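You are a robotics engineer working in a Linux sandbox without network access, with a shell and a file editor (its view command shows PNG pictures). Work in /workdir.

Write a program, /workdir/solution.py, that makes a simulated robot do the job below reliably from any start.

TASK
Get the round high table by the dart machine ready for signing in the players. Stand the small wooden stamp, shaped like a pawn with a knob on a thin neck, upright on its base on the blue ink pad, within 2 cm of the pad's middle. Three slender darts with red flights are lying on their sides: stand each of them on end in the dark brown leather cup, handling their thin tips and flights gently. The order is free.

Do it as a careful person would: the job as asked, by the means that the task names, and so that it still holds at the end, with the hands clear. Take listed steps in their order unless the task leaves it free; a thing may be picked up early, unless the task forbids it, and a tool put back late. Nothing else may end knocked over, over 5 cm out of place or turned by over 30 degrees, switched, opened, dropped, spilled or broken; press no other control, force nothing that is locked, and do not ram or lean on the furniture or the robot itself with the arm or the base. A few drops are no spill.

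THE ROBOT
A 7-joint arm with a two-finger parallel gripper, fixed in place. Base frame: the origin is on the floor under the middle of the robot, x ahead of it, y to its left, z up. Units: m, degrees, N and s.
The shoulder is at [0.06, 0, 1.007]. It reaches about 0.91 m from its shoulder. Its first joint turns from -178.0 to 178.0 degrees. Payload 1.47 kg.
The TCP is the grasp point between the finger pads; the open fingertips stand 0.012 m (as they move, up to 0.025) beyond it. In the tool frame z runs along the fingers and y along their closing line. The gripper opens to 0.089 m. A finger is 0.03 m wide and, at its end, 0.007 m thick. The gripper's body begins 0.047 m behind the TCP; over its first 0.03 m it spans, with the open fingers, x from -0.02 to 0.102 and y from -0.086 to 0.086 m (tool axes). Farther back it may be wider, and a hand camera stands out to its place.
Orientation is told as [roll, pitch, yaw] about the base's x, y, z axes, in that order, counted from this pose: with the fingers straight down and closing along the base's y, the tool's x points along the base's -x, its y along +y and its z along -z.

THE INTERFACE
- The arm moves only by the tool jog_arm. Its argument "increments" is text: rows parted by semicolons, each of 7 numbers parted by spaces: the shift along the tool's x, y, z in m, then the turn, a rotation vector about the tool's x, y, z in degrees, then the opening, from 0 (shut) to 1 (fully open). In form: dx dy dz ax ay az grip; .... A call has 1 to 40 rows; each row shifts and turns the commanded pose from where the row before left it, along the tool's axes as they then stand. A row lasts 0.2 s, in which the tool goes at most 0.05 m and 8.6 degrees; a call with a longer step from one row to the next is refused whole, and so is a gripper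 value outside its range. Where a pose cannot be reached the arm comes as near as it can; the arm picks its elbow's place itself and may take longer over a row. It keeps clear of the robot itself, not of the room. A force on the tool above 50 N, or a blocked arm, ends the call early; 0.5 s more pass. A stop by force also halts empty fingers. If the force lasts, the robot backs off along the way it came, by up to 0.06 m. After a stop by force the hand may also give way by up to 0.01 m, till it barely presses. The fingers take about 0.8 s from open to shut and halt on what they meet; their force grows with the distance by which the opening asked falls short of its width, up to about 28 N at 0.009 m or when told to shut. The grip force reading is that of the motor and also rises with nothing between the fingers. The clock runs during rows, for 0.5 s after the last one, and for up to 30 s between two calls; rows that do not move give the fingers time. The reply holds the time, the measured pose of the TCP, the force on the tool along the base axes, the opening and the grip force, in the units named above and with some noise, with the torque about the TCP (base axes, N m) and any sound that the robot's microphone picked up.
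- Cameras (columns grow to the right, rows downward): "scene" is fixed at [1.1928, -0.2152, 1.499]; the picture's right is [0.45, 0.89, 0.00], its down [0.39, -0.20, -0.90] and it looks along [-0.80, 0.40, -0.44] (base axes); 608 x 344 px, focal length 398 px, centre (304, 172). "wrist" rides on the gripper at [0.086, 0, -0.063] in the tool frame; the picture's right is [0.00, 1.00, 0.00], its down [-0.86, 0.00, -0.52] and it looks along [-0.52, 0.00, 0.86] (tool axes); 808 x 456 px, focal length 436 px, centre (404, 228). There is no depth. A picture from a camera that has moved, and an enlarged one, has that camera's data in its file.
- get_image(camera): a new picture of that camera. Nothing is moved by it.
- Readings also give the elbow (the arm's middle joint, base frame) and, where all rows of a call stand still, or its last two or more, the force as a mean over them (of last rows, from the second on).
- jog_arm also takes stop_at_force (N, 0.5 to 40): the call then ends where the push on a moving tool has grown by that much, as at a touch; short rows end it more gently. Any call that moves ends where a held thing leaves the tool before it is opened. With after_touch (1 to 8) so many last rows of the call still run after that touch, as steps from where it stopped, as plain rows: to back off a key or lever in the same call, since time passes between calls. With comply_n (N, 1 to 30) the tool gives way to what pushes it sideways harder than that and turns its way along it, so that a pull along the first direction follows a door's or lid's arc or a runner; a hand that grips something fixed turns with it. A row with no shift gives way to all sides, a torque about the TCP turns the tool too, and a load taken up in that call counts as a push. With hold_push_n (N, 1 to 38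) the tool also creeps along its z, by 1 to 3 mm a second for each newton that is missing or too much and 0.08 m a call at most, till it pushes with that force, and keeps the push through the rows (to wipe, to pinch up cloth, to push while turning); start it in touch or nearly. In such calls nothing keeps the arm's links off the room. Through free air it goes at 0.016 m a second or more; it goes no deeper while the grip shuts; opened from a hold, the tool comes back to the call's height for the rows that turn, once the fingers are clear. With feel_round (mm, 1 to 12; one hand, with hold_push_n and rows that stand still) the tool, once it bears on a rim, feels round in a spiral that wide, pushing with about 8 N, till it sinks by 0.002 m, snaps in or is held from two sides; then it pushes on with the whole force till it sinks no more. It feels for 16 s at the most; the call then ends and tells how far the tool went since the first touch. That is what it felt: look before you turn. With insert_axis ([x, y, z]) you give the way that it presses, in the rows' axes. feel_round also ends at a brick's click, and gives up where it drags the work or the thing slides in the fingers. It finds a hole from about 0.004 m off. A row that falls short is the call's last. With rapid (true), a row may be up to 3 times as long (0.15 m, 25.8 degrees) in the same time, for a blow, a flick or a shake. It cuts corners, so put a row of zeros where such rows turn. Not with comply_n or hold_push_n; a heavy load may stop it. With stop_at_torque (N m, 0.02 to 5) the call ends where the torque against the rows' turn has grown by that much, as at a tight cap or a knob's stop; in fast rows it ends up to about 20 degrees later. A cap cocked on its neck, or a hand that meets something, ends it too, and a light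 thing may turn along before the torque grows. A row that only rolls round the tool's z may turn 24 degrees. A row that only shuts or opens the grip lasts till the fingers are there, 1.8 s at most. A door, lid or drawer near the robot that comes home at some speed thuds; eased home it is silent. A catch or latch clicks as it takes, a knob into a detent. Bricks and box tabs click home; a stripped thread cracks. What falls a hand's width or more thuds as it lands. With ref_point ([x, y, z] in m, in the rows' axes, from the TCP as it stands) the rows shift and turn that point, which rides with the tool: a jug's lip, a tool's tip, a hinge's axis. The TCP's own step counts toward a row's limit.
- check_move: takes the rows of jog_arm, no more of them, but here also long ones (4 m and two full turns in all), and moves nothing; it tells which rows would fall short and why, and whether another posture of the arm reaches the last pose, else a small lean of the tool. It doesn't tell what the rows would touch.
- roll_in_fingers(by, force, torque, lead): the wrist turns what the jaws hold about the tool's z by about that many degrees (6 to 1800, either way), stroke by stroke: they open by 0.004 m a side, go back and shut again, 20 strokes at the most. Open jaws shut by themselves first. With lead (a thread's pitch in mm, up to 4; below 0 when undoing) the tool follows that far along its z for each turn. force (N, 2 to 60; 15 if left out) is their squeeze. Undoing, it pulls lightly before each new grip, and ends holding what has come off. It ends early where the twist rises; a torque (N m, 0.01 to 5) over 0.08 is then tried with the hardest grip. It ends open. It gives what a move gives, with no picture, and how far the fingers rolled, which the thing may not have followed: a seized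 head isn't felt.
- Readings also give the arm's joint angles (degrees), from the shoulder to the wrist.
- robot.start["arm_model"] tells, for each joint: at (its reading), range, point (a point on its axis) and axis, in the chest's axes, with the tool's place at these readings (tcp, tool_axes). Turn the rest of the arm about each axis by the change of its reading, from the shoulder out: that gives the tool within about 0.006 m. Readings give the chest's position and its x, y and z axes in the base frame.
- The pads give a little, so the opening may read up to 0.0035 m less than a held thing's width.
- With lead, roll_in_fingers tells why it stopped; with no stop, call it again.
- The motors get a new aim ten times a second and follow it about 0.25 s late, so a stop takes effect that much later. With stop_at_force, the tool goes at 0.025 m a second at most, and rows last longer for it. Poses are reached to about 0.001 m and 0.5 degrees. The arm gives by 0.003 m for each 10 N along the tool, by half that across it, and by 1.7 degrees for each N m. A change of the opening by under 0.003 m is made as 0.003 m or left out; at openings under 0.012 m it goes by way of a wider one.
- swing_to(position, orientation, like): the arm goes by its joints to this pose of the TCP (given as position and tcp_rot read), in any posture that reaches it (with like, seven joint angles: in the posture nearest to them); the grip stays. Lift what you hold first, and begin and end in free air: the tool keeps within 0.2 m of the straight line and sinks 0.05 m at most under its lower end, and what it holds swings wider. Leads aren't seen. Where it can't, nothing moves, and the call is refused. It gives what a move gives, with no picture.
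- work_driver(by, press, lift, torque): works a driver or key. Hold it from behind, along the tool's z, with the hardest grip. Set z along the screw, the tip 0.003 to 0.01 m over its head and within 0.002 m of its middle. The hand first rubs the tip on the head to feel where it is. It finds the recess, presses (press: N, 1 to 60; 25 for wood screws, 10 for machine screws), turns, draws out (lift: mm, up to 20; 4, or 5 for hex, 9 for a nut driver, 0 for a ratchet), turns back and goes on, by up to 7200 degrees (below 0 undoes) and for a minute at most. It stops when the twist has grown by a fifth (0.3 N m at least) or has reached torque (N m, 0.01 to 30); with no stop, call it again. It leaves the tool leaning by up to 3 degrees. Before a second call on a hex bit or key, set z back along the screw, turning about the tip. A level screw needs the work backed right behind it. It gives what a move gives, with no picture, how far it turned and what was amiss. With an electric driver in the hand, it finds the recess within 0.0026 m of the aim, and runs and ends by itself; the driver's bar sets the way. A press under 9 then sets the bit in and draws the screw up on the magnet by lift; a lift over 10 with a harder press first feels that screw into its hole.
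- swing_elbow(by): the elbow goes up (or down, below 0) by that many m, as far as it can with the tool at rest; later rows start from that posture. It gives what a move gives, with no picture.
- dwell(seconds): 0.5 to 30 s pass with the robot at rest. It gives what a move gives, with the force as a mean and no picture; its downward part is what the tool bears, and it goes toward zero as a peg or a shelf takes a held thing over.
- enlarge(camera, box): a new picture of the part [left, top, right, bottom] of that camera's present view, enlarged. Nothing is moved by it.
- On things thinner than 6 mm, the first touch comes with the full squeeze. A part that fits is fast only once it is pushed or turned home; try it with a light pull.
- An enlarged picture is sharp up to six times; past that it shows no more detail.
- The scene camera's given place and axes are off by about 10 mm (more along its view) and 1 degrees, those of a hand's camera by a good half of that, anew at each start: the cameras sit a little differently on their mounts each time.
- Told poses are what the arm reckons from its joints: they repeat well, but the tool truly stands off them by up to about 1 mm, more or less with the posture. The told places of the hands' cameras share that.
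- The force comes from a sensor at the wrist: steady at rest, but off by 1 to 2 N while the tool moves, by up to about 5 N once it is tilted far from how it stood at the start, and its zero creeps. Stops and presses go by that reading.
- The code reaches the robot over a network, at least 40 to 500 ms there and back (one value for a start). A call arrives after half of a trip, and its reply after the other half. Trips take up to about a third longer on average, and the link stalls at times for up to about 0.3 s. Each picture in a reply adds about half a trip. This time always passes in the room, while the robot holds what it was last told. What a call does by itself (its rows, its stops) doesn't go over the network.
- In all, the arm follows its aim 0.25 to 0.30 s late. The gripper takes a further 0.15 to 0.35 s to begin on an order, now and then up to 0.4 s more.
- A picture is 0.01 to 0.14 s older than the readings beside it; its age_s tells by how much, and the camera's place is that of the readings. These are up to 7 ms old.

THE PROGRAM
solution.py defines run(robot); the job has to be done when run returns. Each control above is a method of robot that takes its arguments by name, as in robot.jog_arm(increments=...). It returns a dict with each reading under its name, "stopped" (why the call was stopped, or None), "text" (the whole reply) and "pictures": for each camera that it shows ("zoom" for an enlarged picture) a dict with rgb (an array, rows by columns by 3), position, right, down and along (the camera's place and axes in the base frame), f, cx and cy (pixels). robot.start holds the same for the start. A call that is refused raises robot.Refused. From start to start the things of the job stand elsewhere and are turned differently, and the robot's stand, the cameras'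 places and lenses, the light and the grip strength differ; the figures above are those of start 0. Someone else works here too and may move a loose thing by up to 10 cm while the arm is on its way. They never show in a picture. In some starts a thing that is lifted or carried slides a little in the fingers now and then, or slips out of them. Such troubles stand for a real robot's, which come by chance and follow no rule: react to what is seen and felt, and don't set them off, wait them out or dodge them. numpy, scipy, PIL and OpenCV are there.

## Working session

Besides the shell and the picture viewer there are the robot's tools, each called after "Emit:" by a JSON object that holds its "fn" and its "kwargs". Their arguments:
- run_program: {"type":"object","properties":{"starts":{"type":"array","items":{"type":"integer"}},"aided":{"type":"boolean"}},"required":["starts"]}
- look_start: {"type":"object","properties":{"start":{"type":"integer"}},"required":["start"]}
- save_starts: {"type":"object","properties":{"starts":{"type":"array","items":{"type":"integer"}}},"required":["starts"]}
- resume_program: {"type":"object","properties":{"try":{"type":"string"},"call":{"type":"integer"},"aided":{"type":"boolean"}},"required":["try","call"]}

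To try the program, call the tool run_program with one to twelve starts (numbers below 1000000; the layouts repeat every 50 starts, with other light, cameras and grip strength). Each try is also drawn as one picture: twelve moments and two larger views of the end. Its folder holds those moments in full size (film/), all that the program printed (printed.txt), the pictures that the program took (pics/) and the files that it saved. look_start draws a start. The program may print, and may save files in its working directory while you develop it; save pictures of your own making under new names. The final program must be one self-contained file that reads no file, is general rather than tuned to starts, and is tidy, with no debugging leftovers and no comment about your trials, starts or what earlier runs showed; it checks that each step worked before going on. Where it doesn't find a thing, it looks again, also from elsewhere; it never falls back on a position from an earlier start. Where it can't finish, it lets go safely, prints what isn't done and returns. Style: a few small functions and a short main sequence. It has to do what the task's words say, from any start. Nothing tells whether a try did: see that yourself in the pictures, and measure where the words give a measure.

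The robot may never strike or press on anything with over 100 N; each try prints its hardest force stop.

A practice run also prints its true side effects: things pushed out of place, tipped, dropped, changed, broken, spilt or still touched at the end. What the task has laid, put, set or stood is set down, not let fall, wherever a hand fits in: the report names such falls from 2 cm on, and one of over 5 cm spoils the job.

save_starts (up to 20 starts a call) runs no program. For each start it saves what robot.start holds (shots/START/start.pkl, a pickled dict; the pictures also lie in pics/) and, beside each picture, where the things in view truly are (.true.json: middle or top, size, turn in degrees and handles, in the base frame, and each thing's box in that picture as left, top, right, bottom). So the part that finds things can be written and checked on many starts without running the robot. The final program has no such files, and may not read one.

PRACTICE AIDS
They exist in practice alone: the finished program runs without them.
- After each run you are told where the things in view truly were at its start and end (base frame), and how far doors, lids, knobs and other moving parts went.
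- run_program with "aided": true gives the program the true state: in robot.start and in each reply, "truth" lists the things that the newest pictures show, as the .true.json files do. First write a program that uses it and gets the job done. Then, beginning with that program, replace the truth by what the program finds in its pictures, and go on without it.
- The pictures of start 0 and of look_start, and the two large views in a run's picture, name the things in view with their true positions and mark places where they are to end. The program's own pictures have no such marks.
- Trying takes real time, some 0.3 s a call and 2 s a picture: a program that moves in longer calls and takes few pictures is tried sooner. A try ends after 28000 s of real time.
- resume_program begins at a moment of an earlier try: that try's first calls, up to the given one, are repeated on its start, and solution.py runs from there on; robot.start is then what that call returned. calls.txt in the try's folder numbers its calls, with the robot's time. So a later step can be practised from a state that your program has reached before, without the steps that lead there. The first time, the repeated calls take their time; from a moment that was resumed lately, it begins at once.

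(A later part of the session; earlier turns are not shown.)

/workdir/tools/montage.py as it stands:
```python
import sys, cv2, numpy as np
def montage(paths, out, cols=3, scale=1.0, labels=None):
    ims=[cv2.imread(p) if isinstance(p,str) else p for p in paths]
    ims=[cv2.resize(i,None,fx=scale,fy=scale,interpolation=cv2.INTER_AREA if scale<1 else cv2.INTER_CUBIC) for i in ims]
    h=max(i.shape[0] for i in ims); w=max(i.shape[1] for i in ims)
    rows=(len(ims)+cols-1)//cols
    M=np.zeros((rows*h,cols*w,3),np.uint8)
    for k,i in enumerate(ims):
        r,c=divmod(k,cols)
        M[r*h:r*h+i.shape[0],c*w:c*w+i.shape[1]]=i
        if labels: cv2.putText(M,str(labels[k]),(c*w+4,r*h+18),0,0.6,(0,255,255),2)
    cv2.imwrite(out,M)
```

View /workdir/view/m2.png

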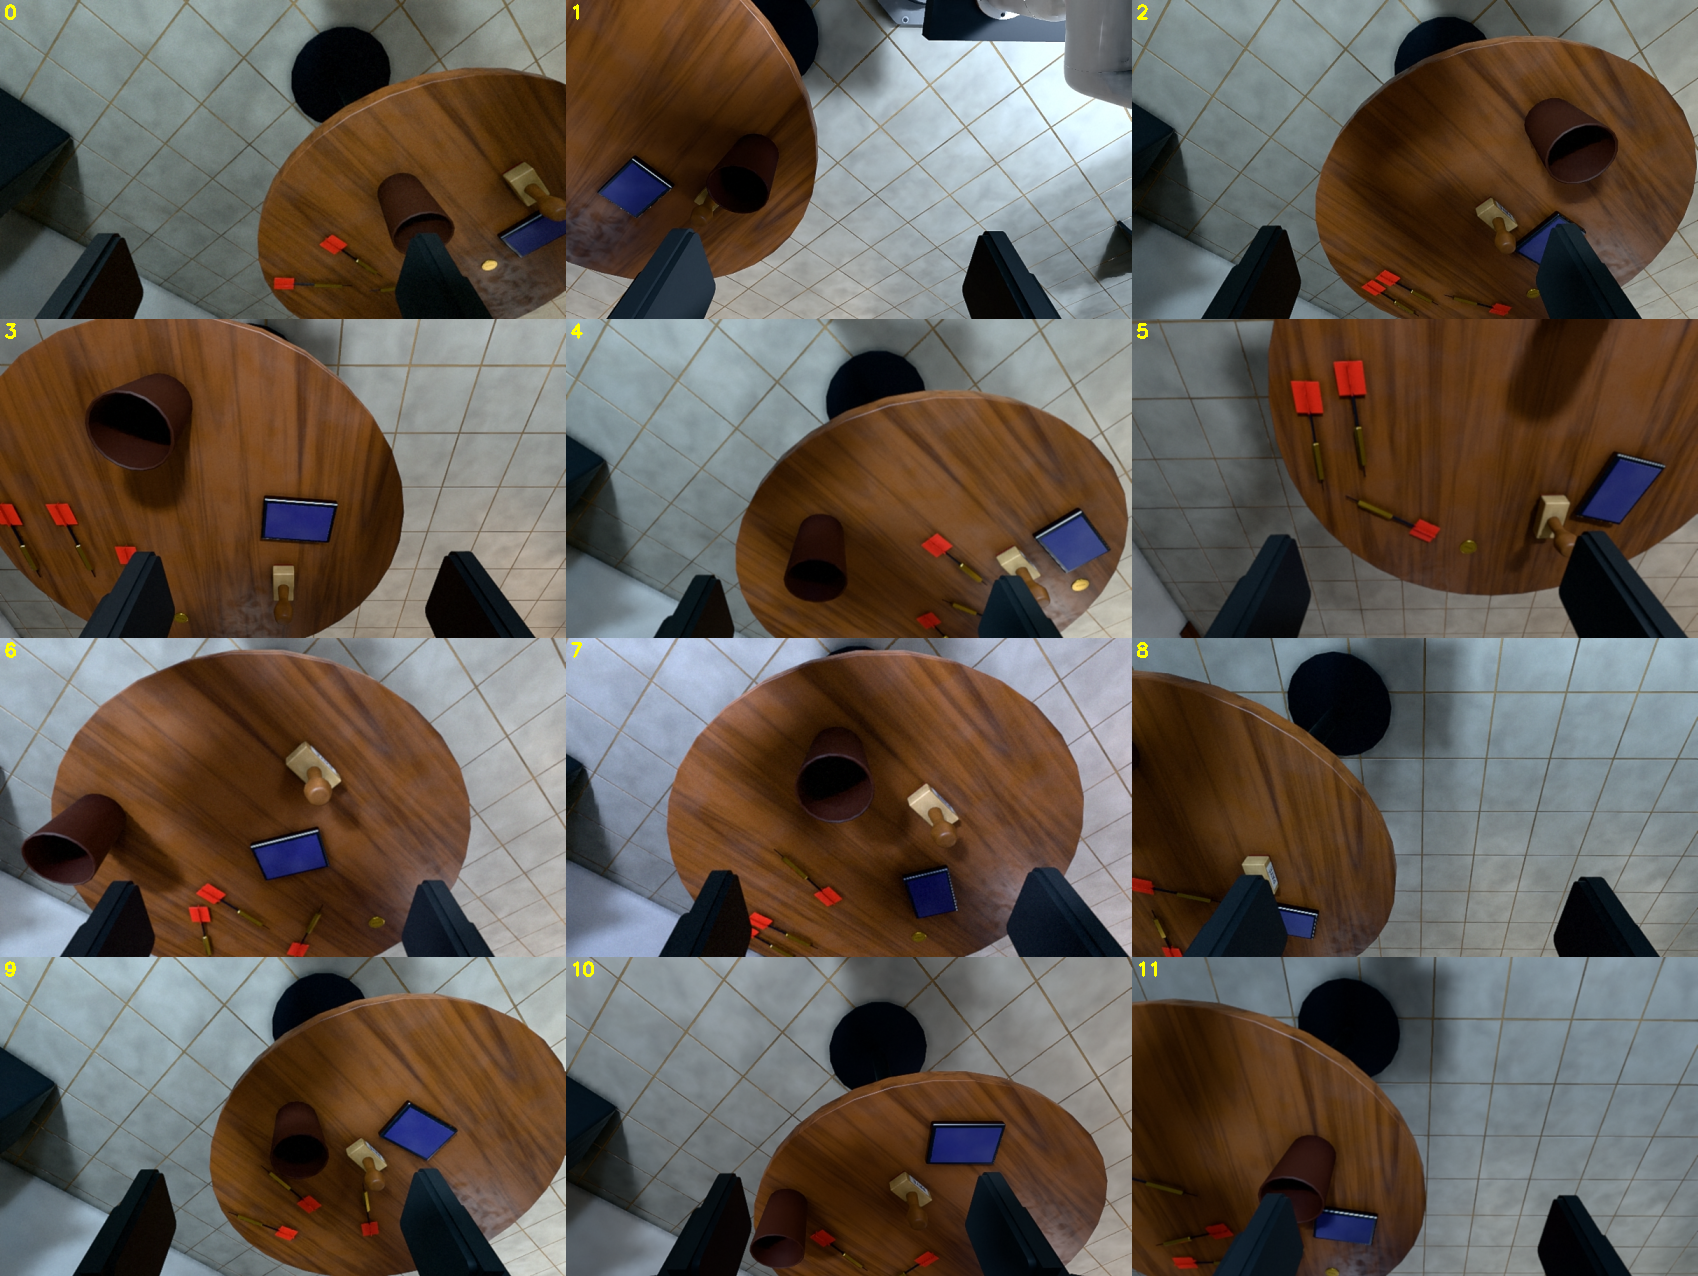

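```bash
cd /workdir; mkdir -p dev; cat > dev/base0.py <<'E'
import numpy as np, cv2, pickle, time
from scipy.spatial.transform import Rotation as Rot
DOWN = np.diag([-1.0, 1.0, -1.0])
def rot_of(rpy): return Rot.from_euler("xyz", rpy, degrees=True).as_matrix() @ DOWN
def rpy_of(R): return Rot.from_matrix(R @ DOWN).as_euler("xyz", degrees=True)
def unit(v): v=np.asarray(v,float); return v/np.linalg.norm(v)
def rv(axis,deg): return Rot.from_rotvec(unit(axis)*np.radians(deg)).as_matrix()
def rows_to(p0,R0,p1,R1,grip,step=0.04,turn=8.0):
    w=Rot.from_matrix(R0.T@R1).as_rotvec()
    n=int(max(1,np.ceil(np.linalg.norm(p1-p0)/step),np.ceil(np.degrees(np.linalg.norm(w))/turn)))
    out=[]
    for k in range(n):
        R=R0@Rot.from_rotvec(w*k/n).as_matrix()
        out.append([*(R.T@(p1-p0)/n),*np.degrees(w/n),grip])
    return out
def txt(rows): return "; ".join(" ".join(f"{v:.5f}" for v in r) for r in rows)
class A:
    def __init__(s,robot): s.r=robot; s.last=robot.start; s.grip=1.0
    @property
    def p(s): return np.array(s.last['position'],float)
    @property
    def R(s): return rot_of(s.last['tcp_rot'])
    def go(s,p,R=None,grip=None,step=0.04,turn=8.0,**kw):
        if grip is not None: s.grip=grip
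        R=s.R if R is None else R
        rows=rows_to(s.p,s.R,np.asarray(p,float),R,s.grip,step,turn)
        s.last=s.r.jog_arm(increments=txt(rows),**kw)
        print('go',np.round(p,4),np.round(rpy_of(R),1),'->',s.last['text'].replace('\n',' | '), list(s.last.get('pictures',{})))
        return s.last
E
cat dev/base0.py > solution.py; cat >> solution.py <<'E'
def run(robot):
    a=A(robot)
    T=robot.start['truth']
    if isinstance(T,dict): T=T['things']
    print(T)
    darts=[t for t in T if 'dart' in t['name']]
    d=darts[0]; c=np.array(d['centre']); y=np.radians(d['yaw'])
    # camera straight down
    R=rv([0,1,0],31)@DOWN
    for name,h in (('soft-tip dart',0.17),('dice cup',0.25),('rubber stamp',0.22),('ink pad',0.2)):
        t=[t for t in T if t['name']==name][0]; c=np.array(t['centre'])
        b=np.degrees(np.arctan2(c[1],c[0]-.06))
        Rr=rv([0,0,1],b+180)@R
        Rr=rv([0,0,1],b)@R
        cam=np.array([c[0],c[1],0.987+h])
        p=cam-Rr@np.array([.086,0,-.063])
        a.go([p[0],p[1],1.22],Rr)
        a.go(p,Rr)
        r=robot.get_image(camera='wrist'); print(r['text']); print({k:v for k,v in r['pictures']['wrist'].items() if k!='rgb'})
        r=robot.enlarge(camera='wrist',box=[202,114,606,342]); print(r['text']); print({k:(v if k!='rgb' else v.shape) for k,v in r['pictures']['zoom'].items()})
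        a.go([p[0],p[1],1.22],Rr)
    r=robot.enlarge(camera='scene',box=[330,220,430,290]); print(r['text']); print({k:(v if k!='rgb' else v.shape) for k,v in r['pictures']['zoom'].items()})
    r=robot.enlarge(camera='scene',box=[200,210,330,330]); print(r['text']); print({k:(v if k!='rgb' else v.shape) for k,v in r['pictures']['zoom'].items()})
    r=robot.check_move(increments="0 0 0.5 0 0 0 1; 0.6 0 0 0 0 0 1"); print(r)
E
```

```text
(no output)
```

Emit:
{"fn": "run_program", "kwargs": {"starts": [5], "aided": true}}

```text
start 5: the program ran to its end; ended at 15 s after 23 calls; force stops 0; side effects: none; picture: runs/003_start5/film.png
truly, at the start (base frame, m): rubber stamp middle [0.508, 0.406, 1.026], turned 180.0 degrees; ink pad middle [0.469, 0.488, 0.994], turned -15.0 degrees; soft-tip dart middle [0.515, 0.195, 0.992], turned 59.0 degrees; dice cup middle [0.219, 0.397, 1.032], turned 106.0 degrees; soft-tip dart middle [0.363, 0.154, 0.992], turned -178.0 degrees; soft-tip dart middle [0.383, 0.1, 0.992], turned 178.0 degrees; brass token middle [0.574, 0.3, 0.988], turned 64.0 degrees
truly, at the end (base frame, m): rubber stamp middle [0.508, 0.406, 1.026], turned 180.0 degrees; ink pad middle [0.469, 0.488, 0.994], turned -15.0 degrees; soft-tip dart middle [0.515, 0.195, 0.992], turned 59.0 degrees; dice cup middle [0.23, 0.334, 1.032], turned 108.0 degrees; soft-tip dart middle [0.363, 0.154, 0.992], turned -178.0 degrees; soft-tip dart middle [0.383, 0.1, 0.992], turned 178.0 degrees; brass token middle [0.574, 0.3, 0.988], turned 64.0 degrees
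 [0.2, 30.5, 64.0] | force: [-0.2, -0.6, -0.1] | wrist_torque: [0.06, -0.01, -0.01] | opening: 0.0889 | grip_force: 0.1 | joint angles: [61.0, 43.9, 12.4, 22.6, -7.2, 144.4, -176.2] | elbow: [0.1662, 0.2149, 1.1829] | out of reach, approached as far as the arm can: row 1 (row 1: joint 7 at its end (1 is at the shoulder); short by 0.038 m and 2.0 degrees) | joints allow a turn about the tool's z of: [360.0, 0.0] | chest position: [0.0001, 0.0, 1.0069] | chest axes: [[1.0, 0.0, 0.0], [0.0, 1.0, 0.0], [0.0, 0.0, 1.0]] []
4.91 times; it has an f, cx and cy of its own
{'position': array([-0.5086,  0.5507,  1.32  ]), 'right': array([-0.2867, -0.958 ,  0.    ]), 'down': array([-0.1302,  0.039 , -0.9907]), 'along': array([ 0.9491, -0.284 , -0.1359]), 'f': 2322.3, 'cx': -69.5, 'cy': -235.9, 'age_s': 0.072, 'rgb': (344, 608, 3)}
2.87 times; it has an f, cx and cy of its own
{'position': array([-0.5086,  0.5507,  1.32  ]), 'right': array([-0.2867, -0.958 ,  0.    ]), 'down': array([-0.1302,  0.039 , -0.9907]), 'along': array([ 0.9491, -0.284 , -0.1359]), 'f': 1354.7, 'cx': 415.8, 'cy': -108.9, 'age_s': 0.085, 'rgb': (344, 608, 3)}
{'stopped': None, 'text': "would fall short: row 1, 2 (row 1: the arm would meet the robot's body; short by 0.045 m and 0.0 degrees; another posture of the arm reaches the last pose)", 'would fall short': "row 1, 2 (row 1: the arm would meet the robot's body; short by 0.045 m and 0.0 degrees; another posture of the arm reaches the last pose)", 'truth': [{'name': 'rubber stamp', 'centre': [0.508, 0.406, 1.026], 'size': [0.062, 0.032, 0.078], 'yaw': 180.0, 'tilt': 0, 'foot_top_z': [0.987, 1.065]}, {'name': 'ink pad', 'centre': [0.469, 0.488, 0.994], 'size': [0.1, 0.07, 0.013], 'yaw': -15.0, 'tilt': 0, 'foot_top_z': [0.987, 1.0]}, {'name': 'soft-tip dart', 'centre':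 [0.515, 0.195, 0.992], 'size': [0.123, 0.03, 0.01], 'yaw': 59.0, 'tilt': 0, 'foot_top_z': [0.987, 0.997]}, {'name': 'dice cup', 'centre': [0.23, 0.334, 1.032], 'size': [0.076, 0.074, 0.09], 'yaw': 108.0, 'tilt': 0, 'foot_top_z': [0.987, 1.077]}, {'name': 'soft-tip dart', 'centre': [0.363, 0.154, 0.992], 'size': [0.123, 0.03, 0.01], 'yaw': -178.0, 'tilt': 0, 'foot_top_z': [0.987, 0.997]}, {'name': 'soft-tip dart', 'centre': [0.383, 0.1, 0.992], 'size': [0.123, 0.03, 0.01], 'yaw': 178.0, 'tilt': 0, 'foot_top_z': [0.987, 0.997]}, {'name': 'brass token', 'centre': [0.574, 0.3, 0.988], 'size': [0.026, 0.025, 0.003], 'yaw': 64.0, 'tilt': 0, 'foot_top_z': [0.987, 0.99]}], 'pictures': {}}
```

```bash
cd /workdir; ls runs/003_start5 runs/003_start5/pics; cut -c1-700 runs/003_start5/printed.txt | head -40; cat runs/003_start5/calls.txt | cut -c1-150
```

```text
runs/003_start5:
calls.txt
film
film.png
pics
printed.txt
solution.py

runs/003_start5/pics:
000_scene.json
000_scene.png
000_wrist.json
000_wrist.png
003_wrist.json
003_wrist.png
004_zoom.json
004_zoom.png
009_wrist.json
009_wrist.png
010_zoom.json
010_zoom.png
014_wrist.json
014_wrist.png
015_zoom.json
015_zoom.png
020_wrist.json
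020_wrist.png
021_zoom.json
021_zoom.png
023_zoom.json
023_zoom.png
024_zoom.json
024_zoom.png
[{'name': 'rubber stamp', 'centre': [0.508, 0.406, 1.026], 'size': [0.062, 0.032, 0.078], 'yaw': 180.0, 'tilt': 0, 'foot_top_z': [0.987, 1.065]}, {'name': 'ink pad', 'centre': [0.469, 0.488, 0.994], 'size': [0.1, 0.07, 0.013], 'yaw': -15.0, 'tilt': 0, 'foot_top_z': [0.987, 1.0]}, {'name': 'soft-tip dart', 'centre': [0.515, 0.195, 0.992], 'size': [0.123, 0.03, 0.01], 'yaw': 59.0, 'tilt': 0, 'foot_top_z': [0.987, 0.997]}, {'name': 'dice cup', 'centre': [0.219, 0.397, 1.032], 'size': [0.076, 0.074, 0.09], 'yaw': 106.0, 'tilt': 0, 'foot_top_z': [0.987, 1.077]}, {'name': 'soft-tip dart', 'centre': [0.363, 0.154, 0.992], 'size': [0.123, 0.03, 0.01], 'yaw': -178.0, 'tilt': 0, 'foot_top_z': [0.987, 
go [0.5529 0.2113 1.22  ] [ 0.  31.  23.2] -> time: 1.6 | position: [0.43, 0.22, 1.2436] | tcp_rot: [-1.7, 14.7, 10.8] | force: [0.4, -0.3, -0.1] | wrist_torque: [0.06, 0.08, -0.01] | opening: 0.0889 | grip_force: 0.2 | joint angles: [33.1, 26.6, -11.0, 29.8, 9.4, 138.5, -162.2] | elbow: [0.2139, 0.0881, 1.2459] | out of reach, approached as far as the arm can: row 4 (row 4: the arm is stretched; short by 0.022 m and 3.0 degrees) | joints allow a turn about the tool's z of: [350.0, -20.0] | chest position: [0.0001, 0.0, 1.0069] | chest axes: [[1.0, 0.0, 0.0], [0.0, 1.0, 0.0], [0.0, 0.0, 1.0]] []
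go [0.5529 0.2113 1.0587] [ 0.  31.  23.2] -> time: 3.0 | position: [0.5037, 0.2138, 1.1288] | tcp_rot: [-1.1, 24.9, 18.2] | force: [0.7, -0.3, -0.4] | wrist_torque: [0.04, 0.11, -0.03] | opening: 0.0889 | grip_force: 0.1 | joint angles: [26.0, 43.4, -5.2, 24.6, 5.7, 137.0, -173.6] | elbow: [0.2769, 0.1009, 1.1841] | out of reach, approached as far as the arm can: row 4 (row 4: the arm is stretched; short by 0.012 m and 1.0 degrees) | joints allow a turn about the tool's z of: [360.0, 0.0] | chest position: [0.0002, 0.0, 1.0069] | chest axes: [[1.0, 0.0, -0.0001], [0.0, 1.0, 0.0], [0.0001, 0.0, 1.0]] []
taken
{'position': array([0.4544, 0.1993, 1.2215]), 'right': array([-0.3192,  0.9475, -0.0163]), 'down': array([0.9419, 0.3191, 0.1048]), 'along': array([ 0.1045,  0.0182, -0.9944]), 'f': 435.6, 'cx': 404.0, 'cy': 228.0, 'age_s': 0.073}
2.00 times; it has an f, cx and cy of its own
{'position': array([0.4541, 0.199 , 1.2225]), 'right': array([-0.3194,  0.9475, -0.0163]), 'down': array([0.9416, 0.3192, 0.1072]), 'along': array([ 0.1067,  0.019 , -0.9941]), 'f': 871.2, 'cx': 404.0, 'cy': 228.0, 'age_s': 0.1, 'rgb': (456, 808, 3)}
go [0.5529 0.2113 1.22  ] [ 0.  31.  23.2] -> time: 4.2 | position: [0.5033, 0.2141, 1.1293] | tcp_rot: [-1.1, 24.9, 18.2] | force: [0.1, -0.7, 0.0] | wrist_torque: [0.09, 0.02, -0.05] | opening: 0.0889 | grip_force: 0.1 | joint angles: [26.1, 43.3, -5.3, 24.6, 5.8, 137.0, -173.6] | elbow: [0.2769, 0.1009, 1.1841] | out of reach, approached as far as the arm can: row 1 (row 1: the arm is stretched; short by 0.035 m and 3.0 degrees) | joints allow a turn about the tool's z of: [360.0, 0.0] | chest position: [0.0001, 0.0, 1.0069] | chest axes: [[1.0, 0.0, 0.0], [0.0, 1.0, 0.0], [0.0, 0.0, 1.0]] []
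go [0.2343 0.4353 1.22  ] [ 0.  31.  68.2] -> time: 6.0 | position: [0.3674, 0.3238, 1.1734] | tcp_rot: [-1.2, 27.8, 42.8] | force: [0.4, -0.7, -0.2] | wrist_torque: [0.08, 0.08, -0.03] | opening: 0.0889 | grip_force: 0.0 | joint angles: [45.3, 38.8, 3.1, 24.2, -1.1, 144.8, -175.7] | elbow: [0.2159, 0.162, 1.2019] | out of reach, approached as far as the arm can: row 5 (row 5: joint 7 at its end (1 is at the shoulder); short by 0.02 m and 3.0 degrees) | joints allow a turn about the tool's z of: [360.0, 0.0] | chest position: [0.0001, 0.0, 1.0069] | chest axes: [[1.0, 0.0001, 0.0], [-0.0001, 1.0, 0.0], [0.0, 0.0, 1.0]] []
go [0.2343 0.4353 1.1387] [ 0.  31.  68.2] -> time: 7.8 | position: [0.2509, 0.4201, 1.1417] | tcp_rot: [-0.5, 30.6, 64.7] | force: [0.0, -0.7, 0.1] | wrist_torque: [0.09, 0.01, -0.01] | opening: 0.0889 | grip_force: 0.0 | joint angles: [62.2, 43.0, 12.5, 24.0, -7.5, 144.0, -175.9] | elbow: [0.1609, 0.2151, 1.1861] | out of reach, approached as far as the arm can: row 5 (row 5: joint 7 at its end (1 is at the shoulder); short by 0.022 m and 3.0 degrees) | joints allow a turn about the tool's z of: [360.0, 0.0] | chest position: [0.0001, 0.0, 1.0069] | chest axes: [[1.0, 0.0001, 0.0], [-0.0001, 1.0, 0.0], [0.0, 0.0, 1.0]] []
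taken
{'position': array([0.2323, 0.3823, 1.2395]), 'right': array([-0.906 ,  0.4234, -0.0056]), 'down': array([0.4234, 0.906 , 0.0089]), 'along': array([ 0.0088,  0.0057, -0.9999]), 'f': 435.6, 'cx': 404.0, 'cy': 228.0, 'age_s': 0.069}
2.00 times; it has an f, cx and cy of its own
{'position': array([0.2324, 0.3823, 1.2394]), 'right': array([-0.9058,  0.4237, -0.0055]), 'down': array([0.4236, 0.9058, 0.0088]), 'along': array([ 0.0087,  0.0055, -0.9999]), 'f': 871.2, 'cx': 404.0, 'cy': 228.0, 'age_s': 0.093, 'rgb': (456, 808, 3)}
go [0.2343 0.4353 1.22  ] [ 0.  31.  68.2] -> time: 9.0 | position: [0.2498, 0.4196, 1.1431] | tcp_rot: [-0.4, 30.5, 64.7] | force: [0.1, -0.8, 0.1] | wrist_torque: [0.1, 0.02, -0.03] | opening: 0.0889 | grip_force: 0.0 | joint angles: [62.4, 43.5, 12.8, 22.7, -7.7, 144.7, -175.8] | elbow: [0.16, 0.2169, 1.184] | out of reach, approached as far as the arm can: row 1 (row 1: joint 7 at its end (1 is at the shoulder); short by 0.026 m and 1.0 degrees) | joints allow a turn about the tool's z of: [360.0, 0.0] | chest position: [0.0001, 0.0, 1.0069] | chest axes: [[1.0, 0.0, 0.0], [0.0, 1.0, 0.0], [0.0, 0.0, 1.0]] []
go [0.5386 0.4337 1.22  ] [ 0.  31.  42.2] -> time: 9.8 | position: [0.2523, 0.4188, 1.1429] | tcp_rot: [-0.4, 30.5, 64.6] | force: [0.3, -0.9, -0.4] | wrist_torque: [0.09, 0.06, -0.06] | opening: 0.0889 | grip_force: 0.0 | joint angles: [62.4, 44.2, 12.5, 21.4, -7.9, 145.2, -176.2] | elbow: [0.162, 0.2191, 1.181] | out of reach, approached as far as the arm can: row 1 (row 1: joint 7 at its end (1 is at the shoulder); short by 0.035 m and 3.0 degrees) | joints allow a turn about the tool's z of: [360.0, 0.0] | chest position: [0.0001, 0.0, 1.0069] | chest axes: [[1.0, 0.0, 0.0], [0.0, 1.0, 0.0], [0.0, 0.0, 1.0]] []
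go [0.5386 0.4337 1.1087] [ 0.  31.  42.2] -> time: 10.7 | position: [0.2555, 0.418, 1.1419] | tcp_rot: [-0.4, 30.6, 64.2] | force: [-0.2, -0.7, -0.1] | wrist_torque: [0.1, -0.01, -0.01] | opening: 0.0889 | grip_force: 0.0 | joint angles: [62.0, 44.4, 12.6, 21.3, -7.8, 145.2, -176.1] | elbow: [0.1629, 0.219, 1.181] | out of reach, approached as far as the arm can: row 1 (row 1: joint 7 at its end (1 is at the shoulder); short by 0.033 m and 2.0 degrees) | joints allow a turn about the tool's z of: [360.0, 0.0] | chest position: [0.0001, 0.0, 1.0069] | chest axes: [[1.0, 0.0, 0.0], [0.0, 1.0, 0.0], [0.0, 0.0, 1.0]] []
taken
{'position': array([0.2363, 0.3803, 1.2398]), 'right': array([-0.9018,  0.4321, -0.0049]), 'down': array([0.4321, 0.9018, 0.0096]), 'along': array([ 0.0085,  0.0065, -0.9999]), 'f': 435.6, 'cx': 404.0, 'cy': 228.0, 'age_s': 0.088}
2.00 times; it has an f, cx and cy of its own
{'position': array([0.2363, 0.3803, 1.2398]), 'right': array([-0.9018,  0.4321, -0.0049]), 'down': array([0.4321, 0.9018, 0.0098]), 'along': array([ 0.0086,  0.0067, -0.9999]), 'f': 871.2, 'cx': 404.0, 'cy': 228.0, 'age_s': 0.082, 'rgb': (456, 808, 3)}
go [0.5386 0.4337 1.22  ] [ 0.  31.  42.2] -> time: 11.9 | position: [0.2562, 0.4175, 1.1422] | tcp_rot: [-0.4, 30.5, 64.2] | force: [-0.1, -0.7, 0.0] | wrist_torque: [0.1, 0.0, -0.01] | opening: 0.0889 | grip_force: 0.1 | joint angles: [61.9, 44.3, 12.5, 21.3, -7.9, 145.2, -176.3] | elbow: [0.1639, 0.2179, 1.1811] | out of reach, approached as far as the arm can: row 1 (row 1: joint 7 at its end (1 is at the shoulder); short by 0.036 m and 3.0 degrees) | joints allow a turn about the tool's z of: [360.0, 0.0] | chest position: [0.0001, 0.0, 1.0069] | chest axes: [[1.0, 0.0, 0.0], [0.0, 1.0, 0.0], [0.0, 0.0, 1.0]] []
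go [0.4955 0.5196 1.22  ] [ 0. 31. 50.] -> time: 12.7 | position: [0.2572, 0.4173, 1.1422] | tcp_rot: [-0.4, 30.5, 64.2] | force: [-0.2, -0.7, 0.0] | wrist_torque: [0.08, -0.02, 0.0] | opening: 0.0889 | grip_force: 0.1 | joint angles: [61.8, 44.2, 12.5, 21.5, -7.9, 145.1, -176.4] | elbow: [0.1639, 0.2179, 1.1811] | out of reach, approached as far as the arm can: row 1 (row 1: joint 7 at its end (1 is at the shoulder); short by 0.038 m and 2.0 degrees) | joints allow a turn about the tool's z of: [360.0, 0.0] | chest position: [0.0001, 0.0, 1.0069] | chest axes: [[1.0, 0.0, 0.0], [0.0, 1.0, 0.0], [0.0, 0.0, 1.0]] []
go [0.4955 0.5196 1.0887] [ 0. 31. 50.] -> time: 13.6 | position: [0.2596, 0.4173, 1.1406] | tcp_rot: [0.2, 30.5, 63.9] | force: [-0.1, -0.6, -0.1] | wrist_torque: [0.08, -0.02, -0.02] | opening: 0.0889 | grip_force: 0.1 | joint angles: [61.1, 43.9, 12.5, 22.5, -7.1, 144.5, -176.1] | elbow: [0.166, 0.216, 1.1831] | out of reach, approached as far as the arm can: row 1 (row 1: joint 7 at its end (1 is at the shoulder); short by 0.036 m and 2.0 degrees) | joints allow a turn about the tool's z of: [360.0, 0.0] | chest position: [0.0001, 0.0, 1.0069] | chest axes: [[1.0, 0.0, 0.0], [0.0, 1.0, 0.0], [0.0, 0.0, 1.0]] []
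taken
{'position': array([0.2408, 0.3797, 1.2381]), 'right': array([-0.8979,  0.4403,  0.004 ]), 'down': array([0.4403, 0.8978, 0.0102]), 'along': array([ 9.000e-04,  1.090e-02, -9.999e-01]), 'f': 435.6, 'cx': 404.0, 'cy': 228.0, 'age_s': 0.074}
2.00 times; it has an f, cx and cy of its own
{'position': array([0.2408, 0.3797, 1.2381]), 'right': array([-0.8979,  0.4402,  0.0041]), 'down': array([0.4402, 0.8978, 0.0103]), 'along': array([ 9.000e-04,  1.100e-02, -9.999e-01]), 'f': 871.2, 'cx': 404.0, 'cy': 228.0, 'age_s': 0.097, 'rgb': (456, 808, 3)}
go [0.4955 0.5196 1.22  ] [ 0. 31. 50.] -> time: 14.8 | position: [0.2605, 0.4169, 1.1404] | tcp_rot: [0.2, 30.5, 64.0] | force: [-0.2, -0.6, -0.1] | wrist_torque: [0.06, -0.01, -0.01] | opening: 0.0889 | grip_force: 0.1 | joint angles: [61.0, 43.9, 12.4, 22.6, -7.2, 144.4, -176.2] | elbow: [0.1662, 0.2149, 1.1829] | out of reach, approached as far as the arm can: row 1 (row 1: joint 7 at its end (1 is at the shoulder); short by 0.038 m and 2.0 degrees) | joints allow a turn about the tool's z of: [360.0, 0.0] | chest position: [0.0001, 0.0, 1.0069] | chest axes: [[1.0, 0.0, 0.0], [0.0, 1.0, 0.0], [0.0, 0.0, 1.0]] []
4.91 times; it has an f, cx and cy of its own
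{'position': array([-0.5086,  0.5507,  1.32  ]), 'right': array([-0.2867, -0.958 ,  0.    ]), 'down': array([-0.1302,  0.039 , -0.9907]), 'along': array([ 0.9491, -0.284 , -0.1359]), 'f': 2322.3, 'cx': -69.5, 'cy': -235.9, 'age_s': 0.072, 'rgb': (344, 608, 3)}
2.87 times; it has an f, cx and cy of its own
{'position': array([-0.5086,  0.5507,  1.32  ]), 'right': array([-0.2867, -0.958 ,  0.    ]), 'down': array([-0.1302,  0.039 , -0.9907]), 'along': array([ 0.9491, -0.284 , -0.1359]), 'f': 1354.7, 'cx': 415.8, 'cy': -108.9, 'age_s': 0.085, 'rgb': (344, 608, 3)}
{'stopped': None, 'text': "would fall short: row 1, 2 (row 1: the arm would meet the robot's body; short by 0.045 m and 0.0 degrees; another posture of the arm reaches the last pose)", 'would fall short': "row 1, 2 (row 1: the arm would meet the robot's body; short by 0.045 m and 0.0 degrees; another posture of the arm reaches the last pose)", 'truth': [{'name': 'rubber stamp', 'centre': [0.508, 0.406, 1.026], 'size': [0.062, 0.032, 0.078], 'yaw': 180.0, 'tilt': 0, 'foot_top_z': [0.987, 1.065]}, {'name': 'ink pad', 'centre': [0.469, 0.488, 0.994], 'size': [0.1, 0.07, 0.013], 'yaw': -15.0, 'tilt': 0, 'foot_top_z': [0.987, 1.0]}, {'name': 'soft-tip dart', 'centre': [0.515, 0.195, 0.992], 'size
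1 1.6 s jog_arm
2 3.0 s jog_arm
3 3.1 s get_image
4 3.2 s enlarge
5 4.2 s jog_arm
6 6.0 s jog_arm
7 7.8 s jog_arm
8 7.9 s get_image
9 8.1 s enlarge
10 9.0 s jog_arm
11 9.8 s jog_arm
12 10.7 s jog_arm
13 10.8 s get_image
14 10.9 s enlarge
15 11.9 s jog_arm
16 12.7 s jog_arm
17 13.6 s jog_arm
18 13.7 s get_image
19 13.9 s enlarge
20 14.8 s jog_arm
21 14.9 s enlarge
22 15.0 s enlarge
23 15.2 s check_move
```

View /workdir/runs/003_start5/film.png

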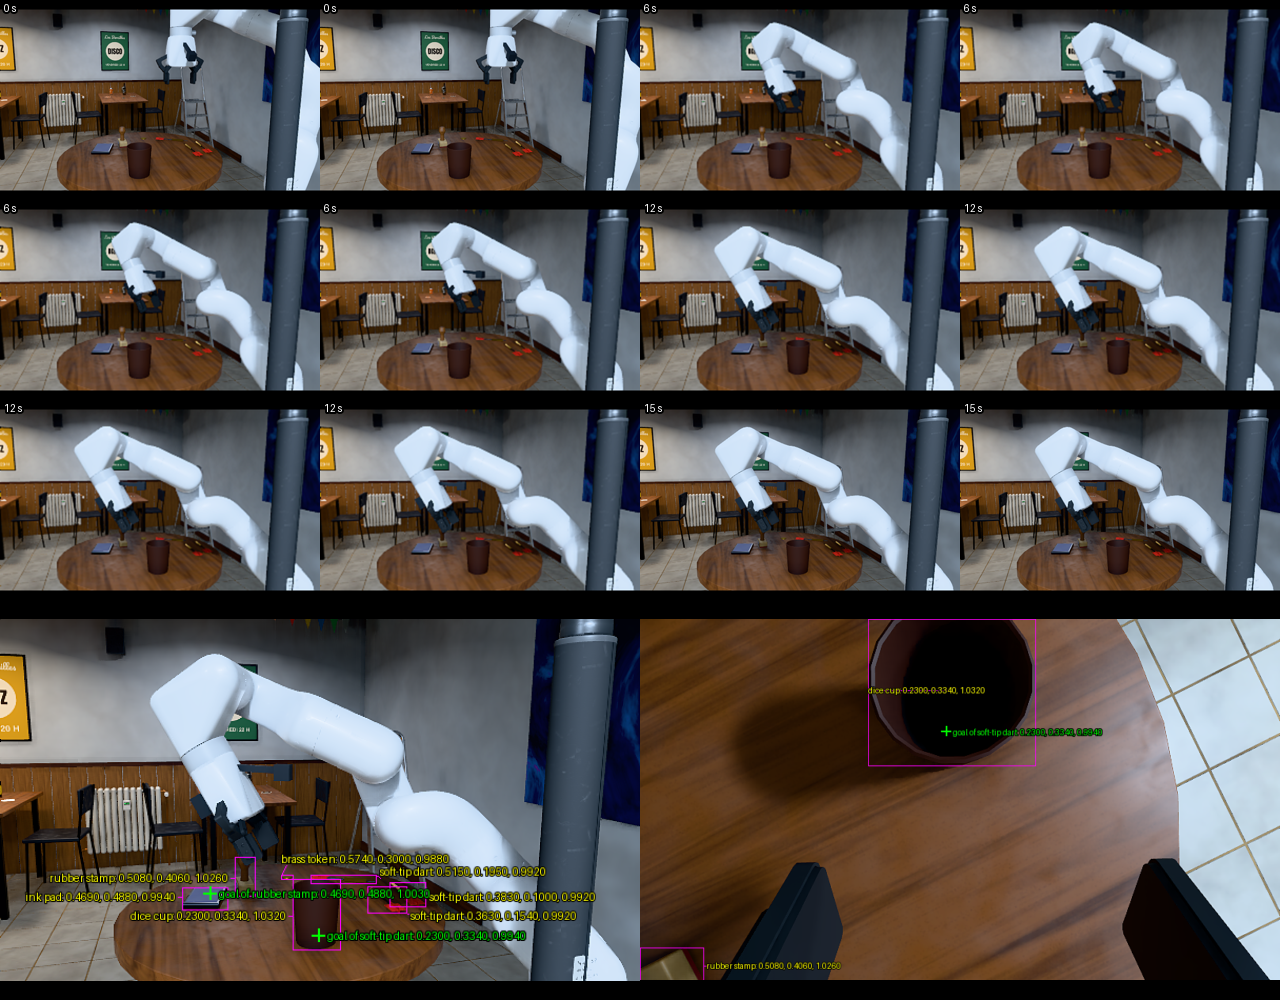

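```bash
cd /workdir; python3 -c "
import sys; sys.path.insert(0,'tools')
from montage import *
d='runs/003_start5/pics/'
montage([d+x+'.png' for x in ('003_wrist','004_zoom','023_zoom','024_zoom')],'view/m3.png',2,1)
"
```

```text
(no output)
```

View /workdir/view/m3.png

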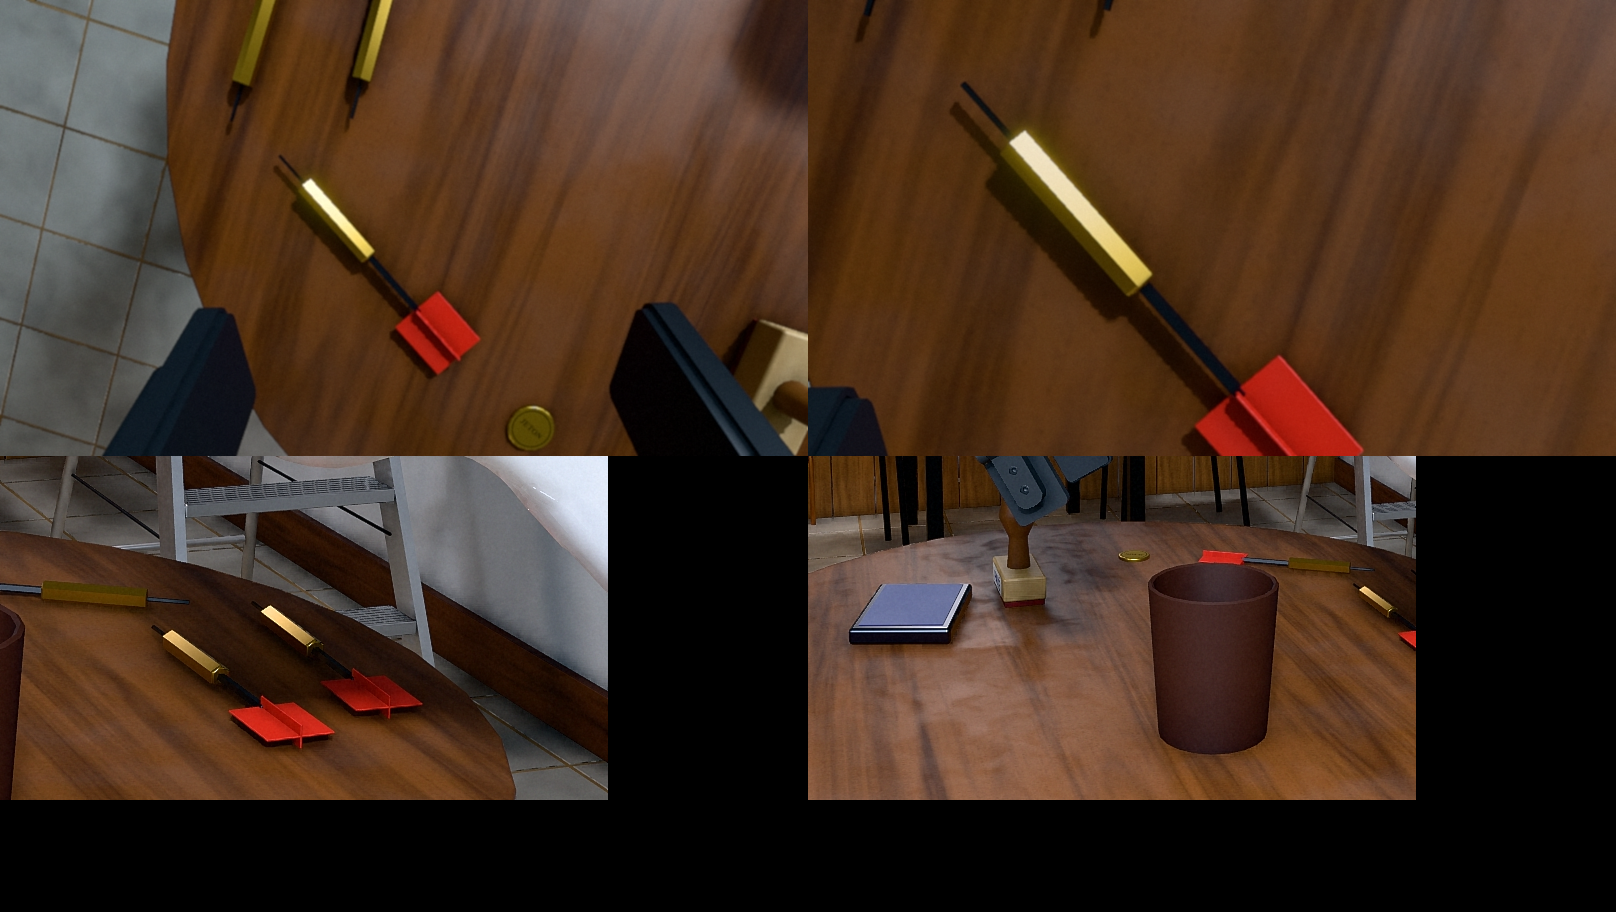

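```bash
cd /workdir; cat > tools/cam.py <<'E'
import json, cv2, numpy as np
def load(p):
    d=json.load(open(p+'.json')); d={k:(np.array(v,float) if isinstance(v,list) else v) for k,v in d.items()}
    d['rgb']=cv2.imread(p+'.png')[:,:,::-1].copy(); return d
def hit(c,u,v,z):
    r=c['along']+c['right']*(u-c['cx'])/c['f']+c['down']*(v-c['cy'])/c['f']
    return c['position']+r*(z-c['position'][2])/r[2]
def proj(c,P):
    d=np.asarray(P,float)-c['position']; w=d@c['along']
    return np.stack([c['cx']+c['f']*(d@c['right'])/w,c['cy']+c['f']*(d@c['down'])/w],-1)
E
python3 - <<'E'
import sys; sys.path.insert(0,'tools')
from cam import *
c=load('runs/003_start5/pics/003_wrist')
pts=[(279,155),(305,184),(369,258),(417,311),(459,358),(395,328),(438,291),(480,339),(436,376)]
P=[hit(c,u,v,0.992) for u,v in pts]
for p in P: print(np.round(p,4), round(np.linalg.norm(p-P[0]),4))
print(np.linalg.norm(P[5]-P[6]), np.linalg.norm(P[6]-P[7]))
c=load('runs/003_start5/pics/004_zoom')
pts=[(963-808,84),(1013-808,137),(1143-808,284),(1240-808,394),(1005-808,148),(1025-808,130)]
P=[hit(c,u,v,0.992) for u,v in pts]
for p in P: print(np.round(p,4), round(np.linalg.norm(p-P[0]),4))
print(np.linalg.norm(P[4]-P[5]))
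import pickle
for i in (0,5):
    m=pickle.load(open(f'shots/{i}/start.pkl','rb'))['arm_model']
    P=np.array(m['point']);A=np.array(m['axis']);at=np.radians(m['at'])
    from scipy.spatial.transform import Rotation as Rot
    # to zero config
    tcp=np.array(m['tcp']);T=np.array(m['tool_axes']).T
    for j in range(7):
        R=Rot.from_rotvec(-A[j]/np.linalg.norm(A[j])*at[j]).as_matrix(); o=P[j].copy()
        P[j+1:]=(P[j+1:]-o)@R.T+o; A[j+1:]=A[j+1:]@R.T; tcp=R@(tcp-o)+o; T=R@T
    print(np.round(P,4),np.round(A,3),tcp,np.round(T,3),m['range'])
E
```

```text
[0.4631 0.1293 0.992 ] 0.0
[0.4732 0.1467 0.992 ] 0.0201
[0.4998 0.1909 0.992 ] 0.0717
[0.519  0.2246 0.992 ] 0.1104
[0.5365 0.2547 0.992 ] 0.1453
[0.5318 0.2163 0.992 ] 0.1109
[0.5049 0.2317 0.992 ] 0.1106
[0.5227 0.2619 0.992 ] 0.1454
[0.5503 0.2462 0.992 ] 0.1458
0.031006579736611785 0.03509094767030606
[0.4638 0.1293 0.992 ] 0.0
[0.4728 0.1459 0.992 ] 0.0189
[0.4991 0.1907 0.992 ] 0.0708
[0.5194 0.2251 0.992 ] 0.1107
[0.4763 0.1447 0.992 ] 0.0198
[0.47   0.1484 0.992 ] 0.0201
0.007194831355477648
[[ 6.000e-02  0.000e+00  0.000e+00]
 [ 6.000e-02  0.000e+00  0.000e+00]
 [ 6.000e-02 -0.000e+00  2.930e-01]
 [ 1.126e-01 -0.000e+00  2.930e-01]
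 [ 3.520e-02  1.000e-04  6.355e-01]
 [ 3.520e-02  1.000e-04  6.355e-01]
 [-4.080e-02  1.000e-04  7.325e-01]] [[ 0.  0.  1.]
 [ 0.  1.  0.]
 [ 0. -0.  1.]
 [ 0.  1. -0.]
 [ 0.  0.  1.]
 [ 0.  1.  0.]
 [ 0.  0.  1.]] [-4.07944944e-02  4.96521051e-05  8.82251966e-01] [[-1. -0.  0.]
 [ 0. -1.  0.]
 [ 0.  0.  1.]] [[-175.0, 175.0], [-116.0, 118.0], [-175.0, 175.0], [-3.0, 181.0], [-175.0, 175.0], [-95.0, 178.0], [-175.0, 175.0]]
[[ 0.06    0.      0.    ]
 [ 0.06    0.      0.    ]
 [ 0.06   -0.      0.293 ]
 [ 0.1125  0.      0.293 ]
 [ 0.0351  0.      0.6355]
 [ 0.0351  0.      0.6355]
 [-0.0408 -0.      0.7325]] [[ 0.  0.  1.]
 [-0.  1.  0.]
 [ 0.  0.  1.]
 [-0.  1. -0.]
 [ 0. -0.  1.]
 [-0.  1.  0.]
 [ 0. -0.  1.]] [-4.07035883e-02 -3.26253688e-05  8.82346517e-01] [[-1. -0.  0.]
 [ 0. -1. -0.]
 [ 0. -0.  1.]] [[-175.0, 175.0], [-116.0, 118.0], [-175.0, 175.0], [-3.0, 181.0], [-175.0, 175.0], [-95.0, 178.0], [-175.0, 175.0]]
```

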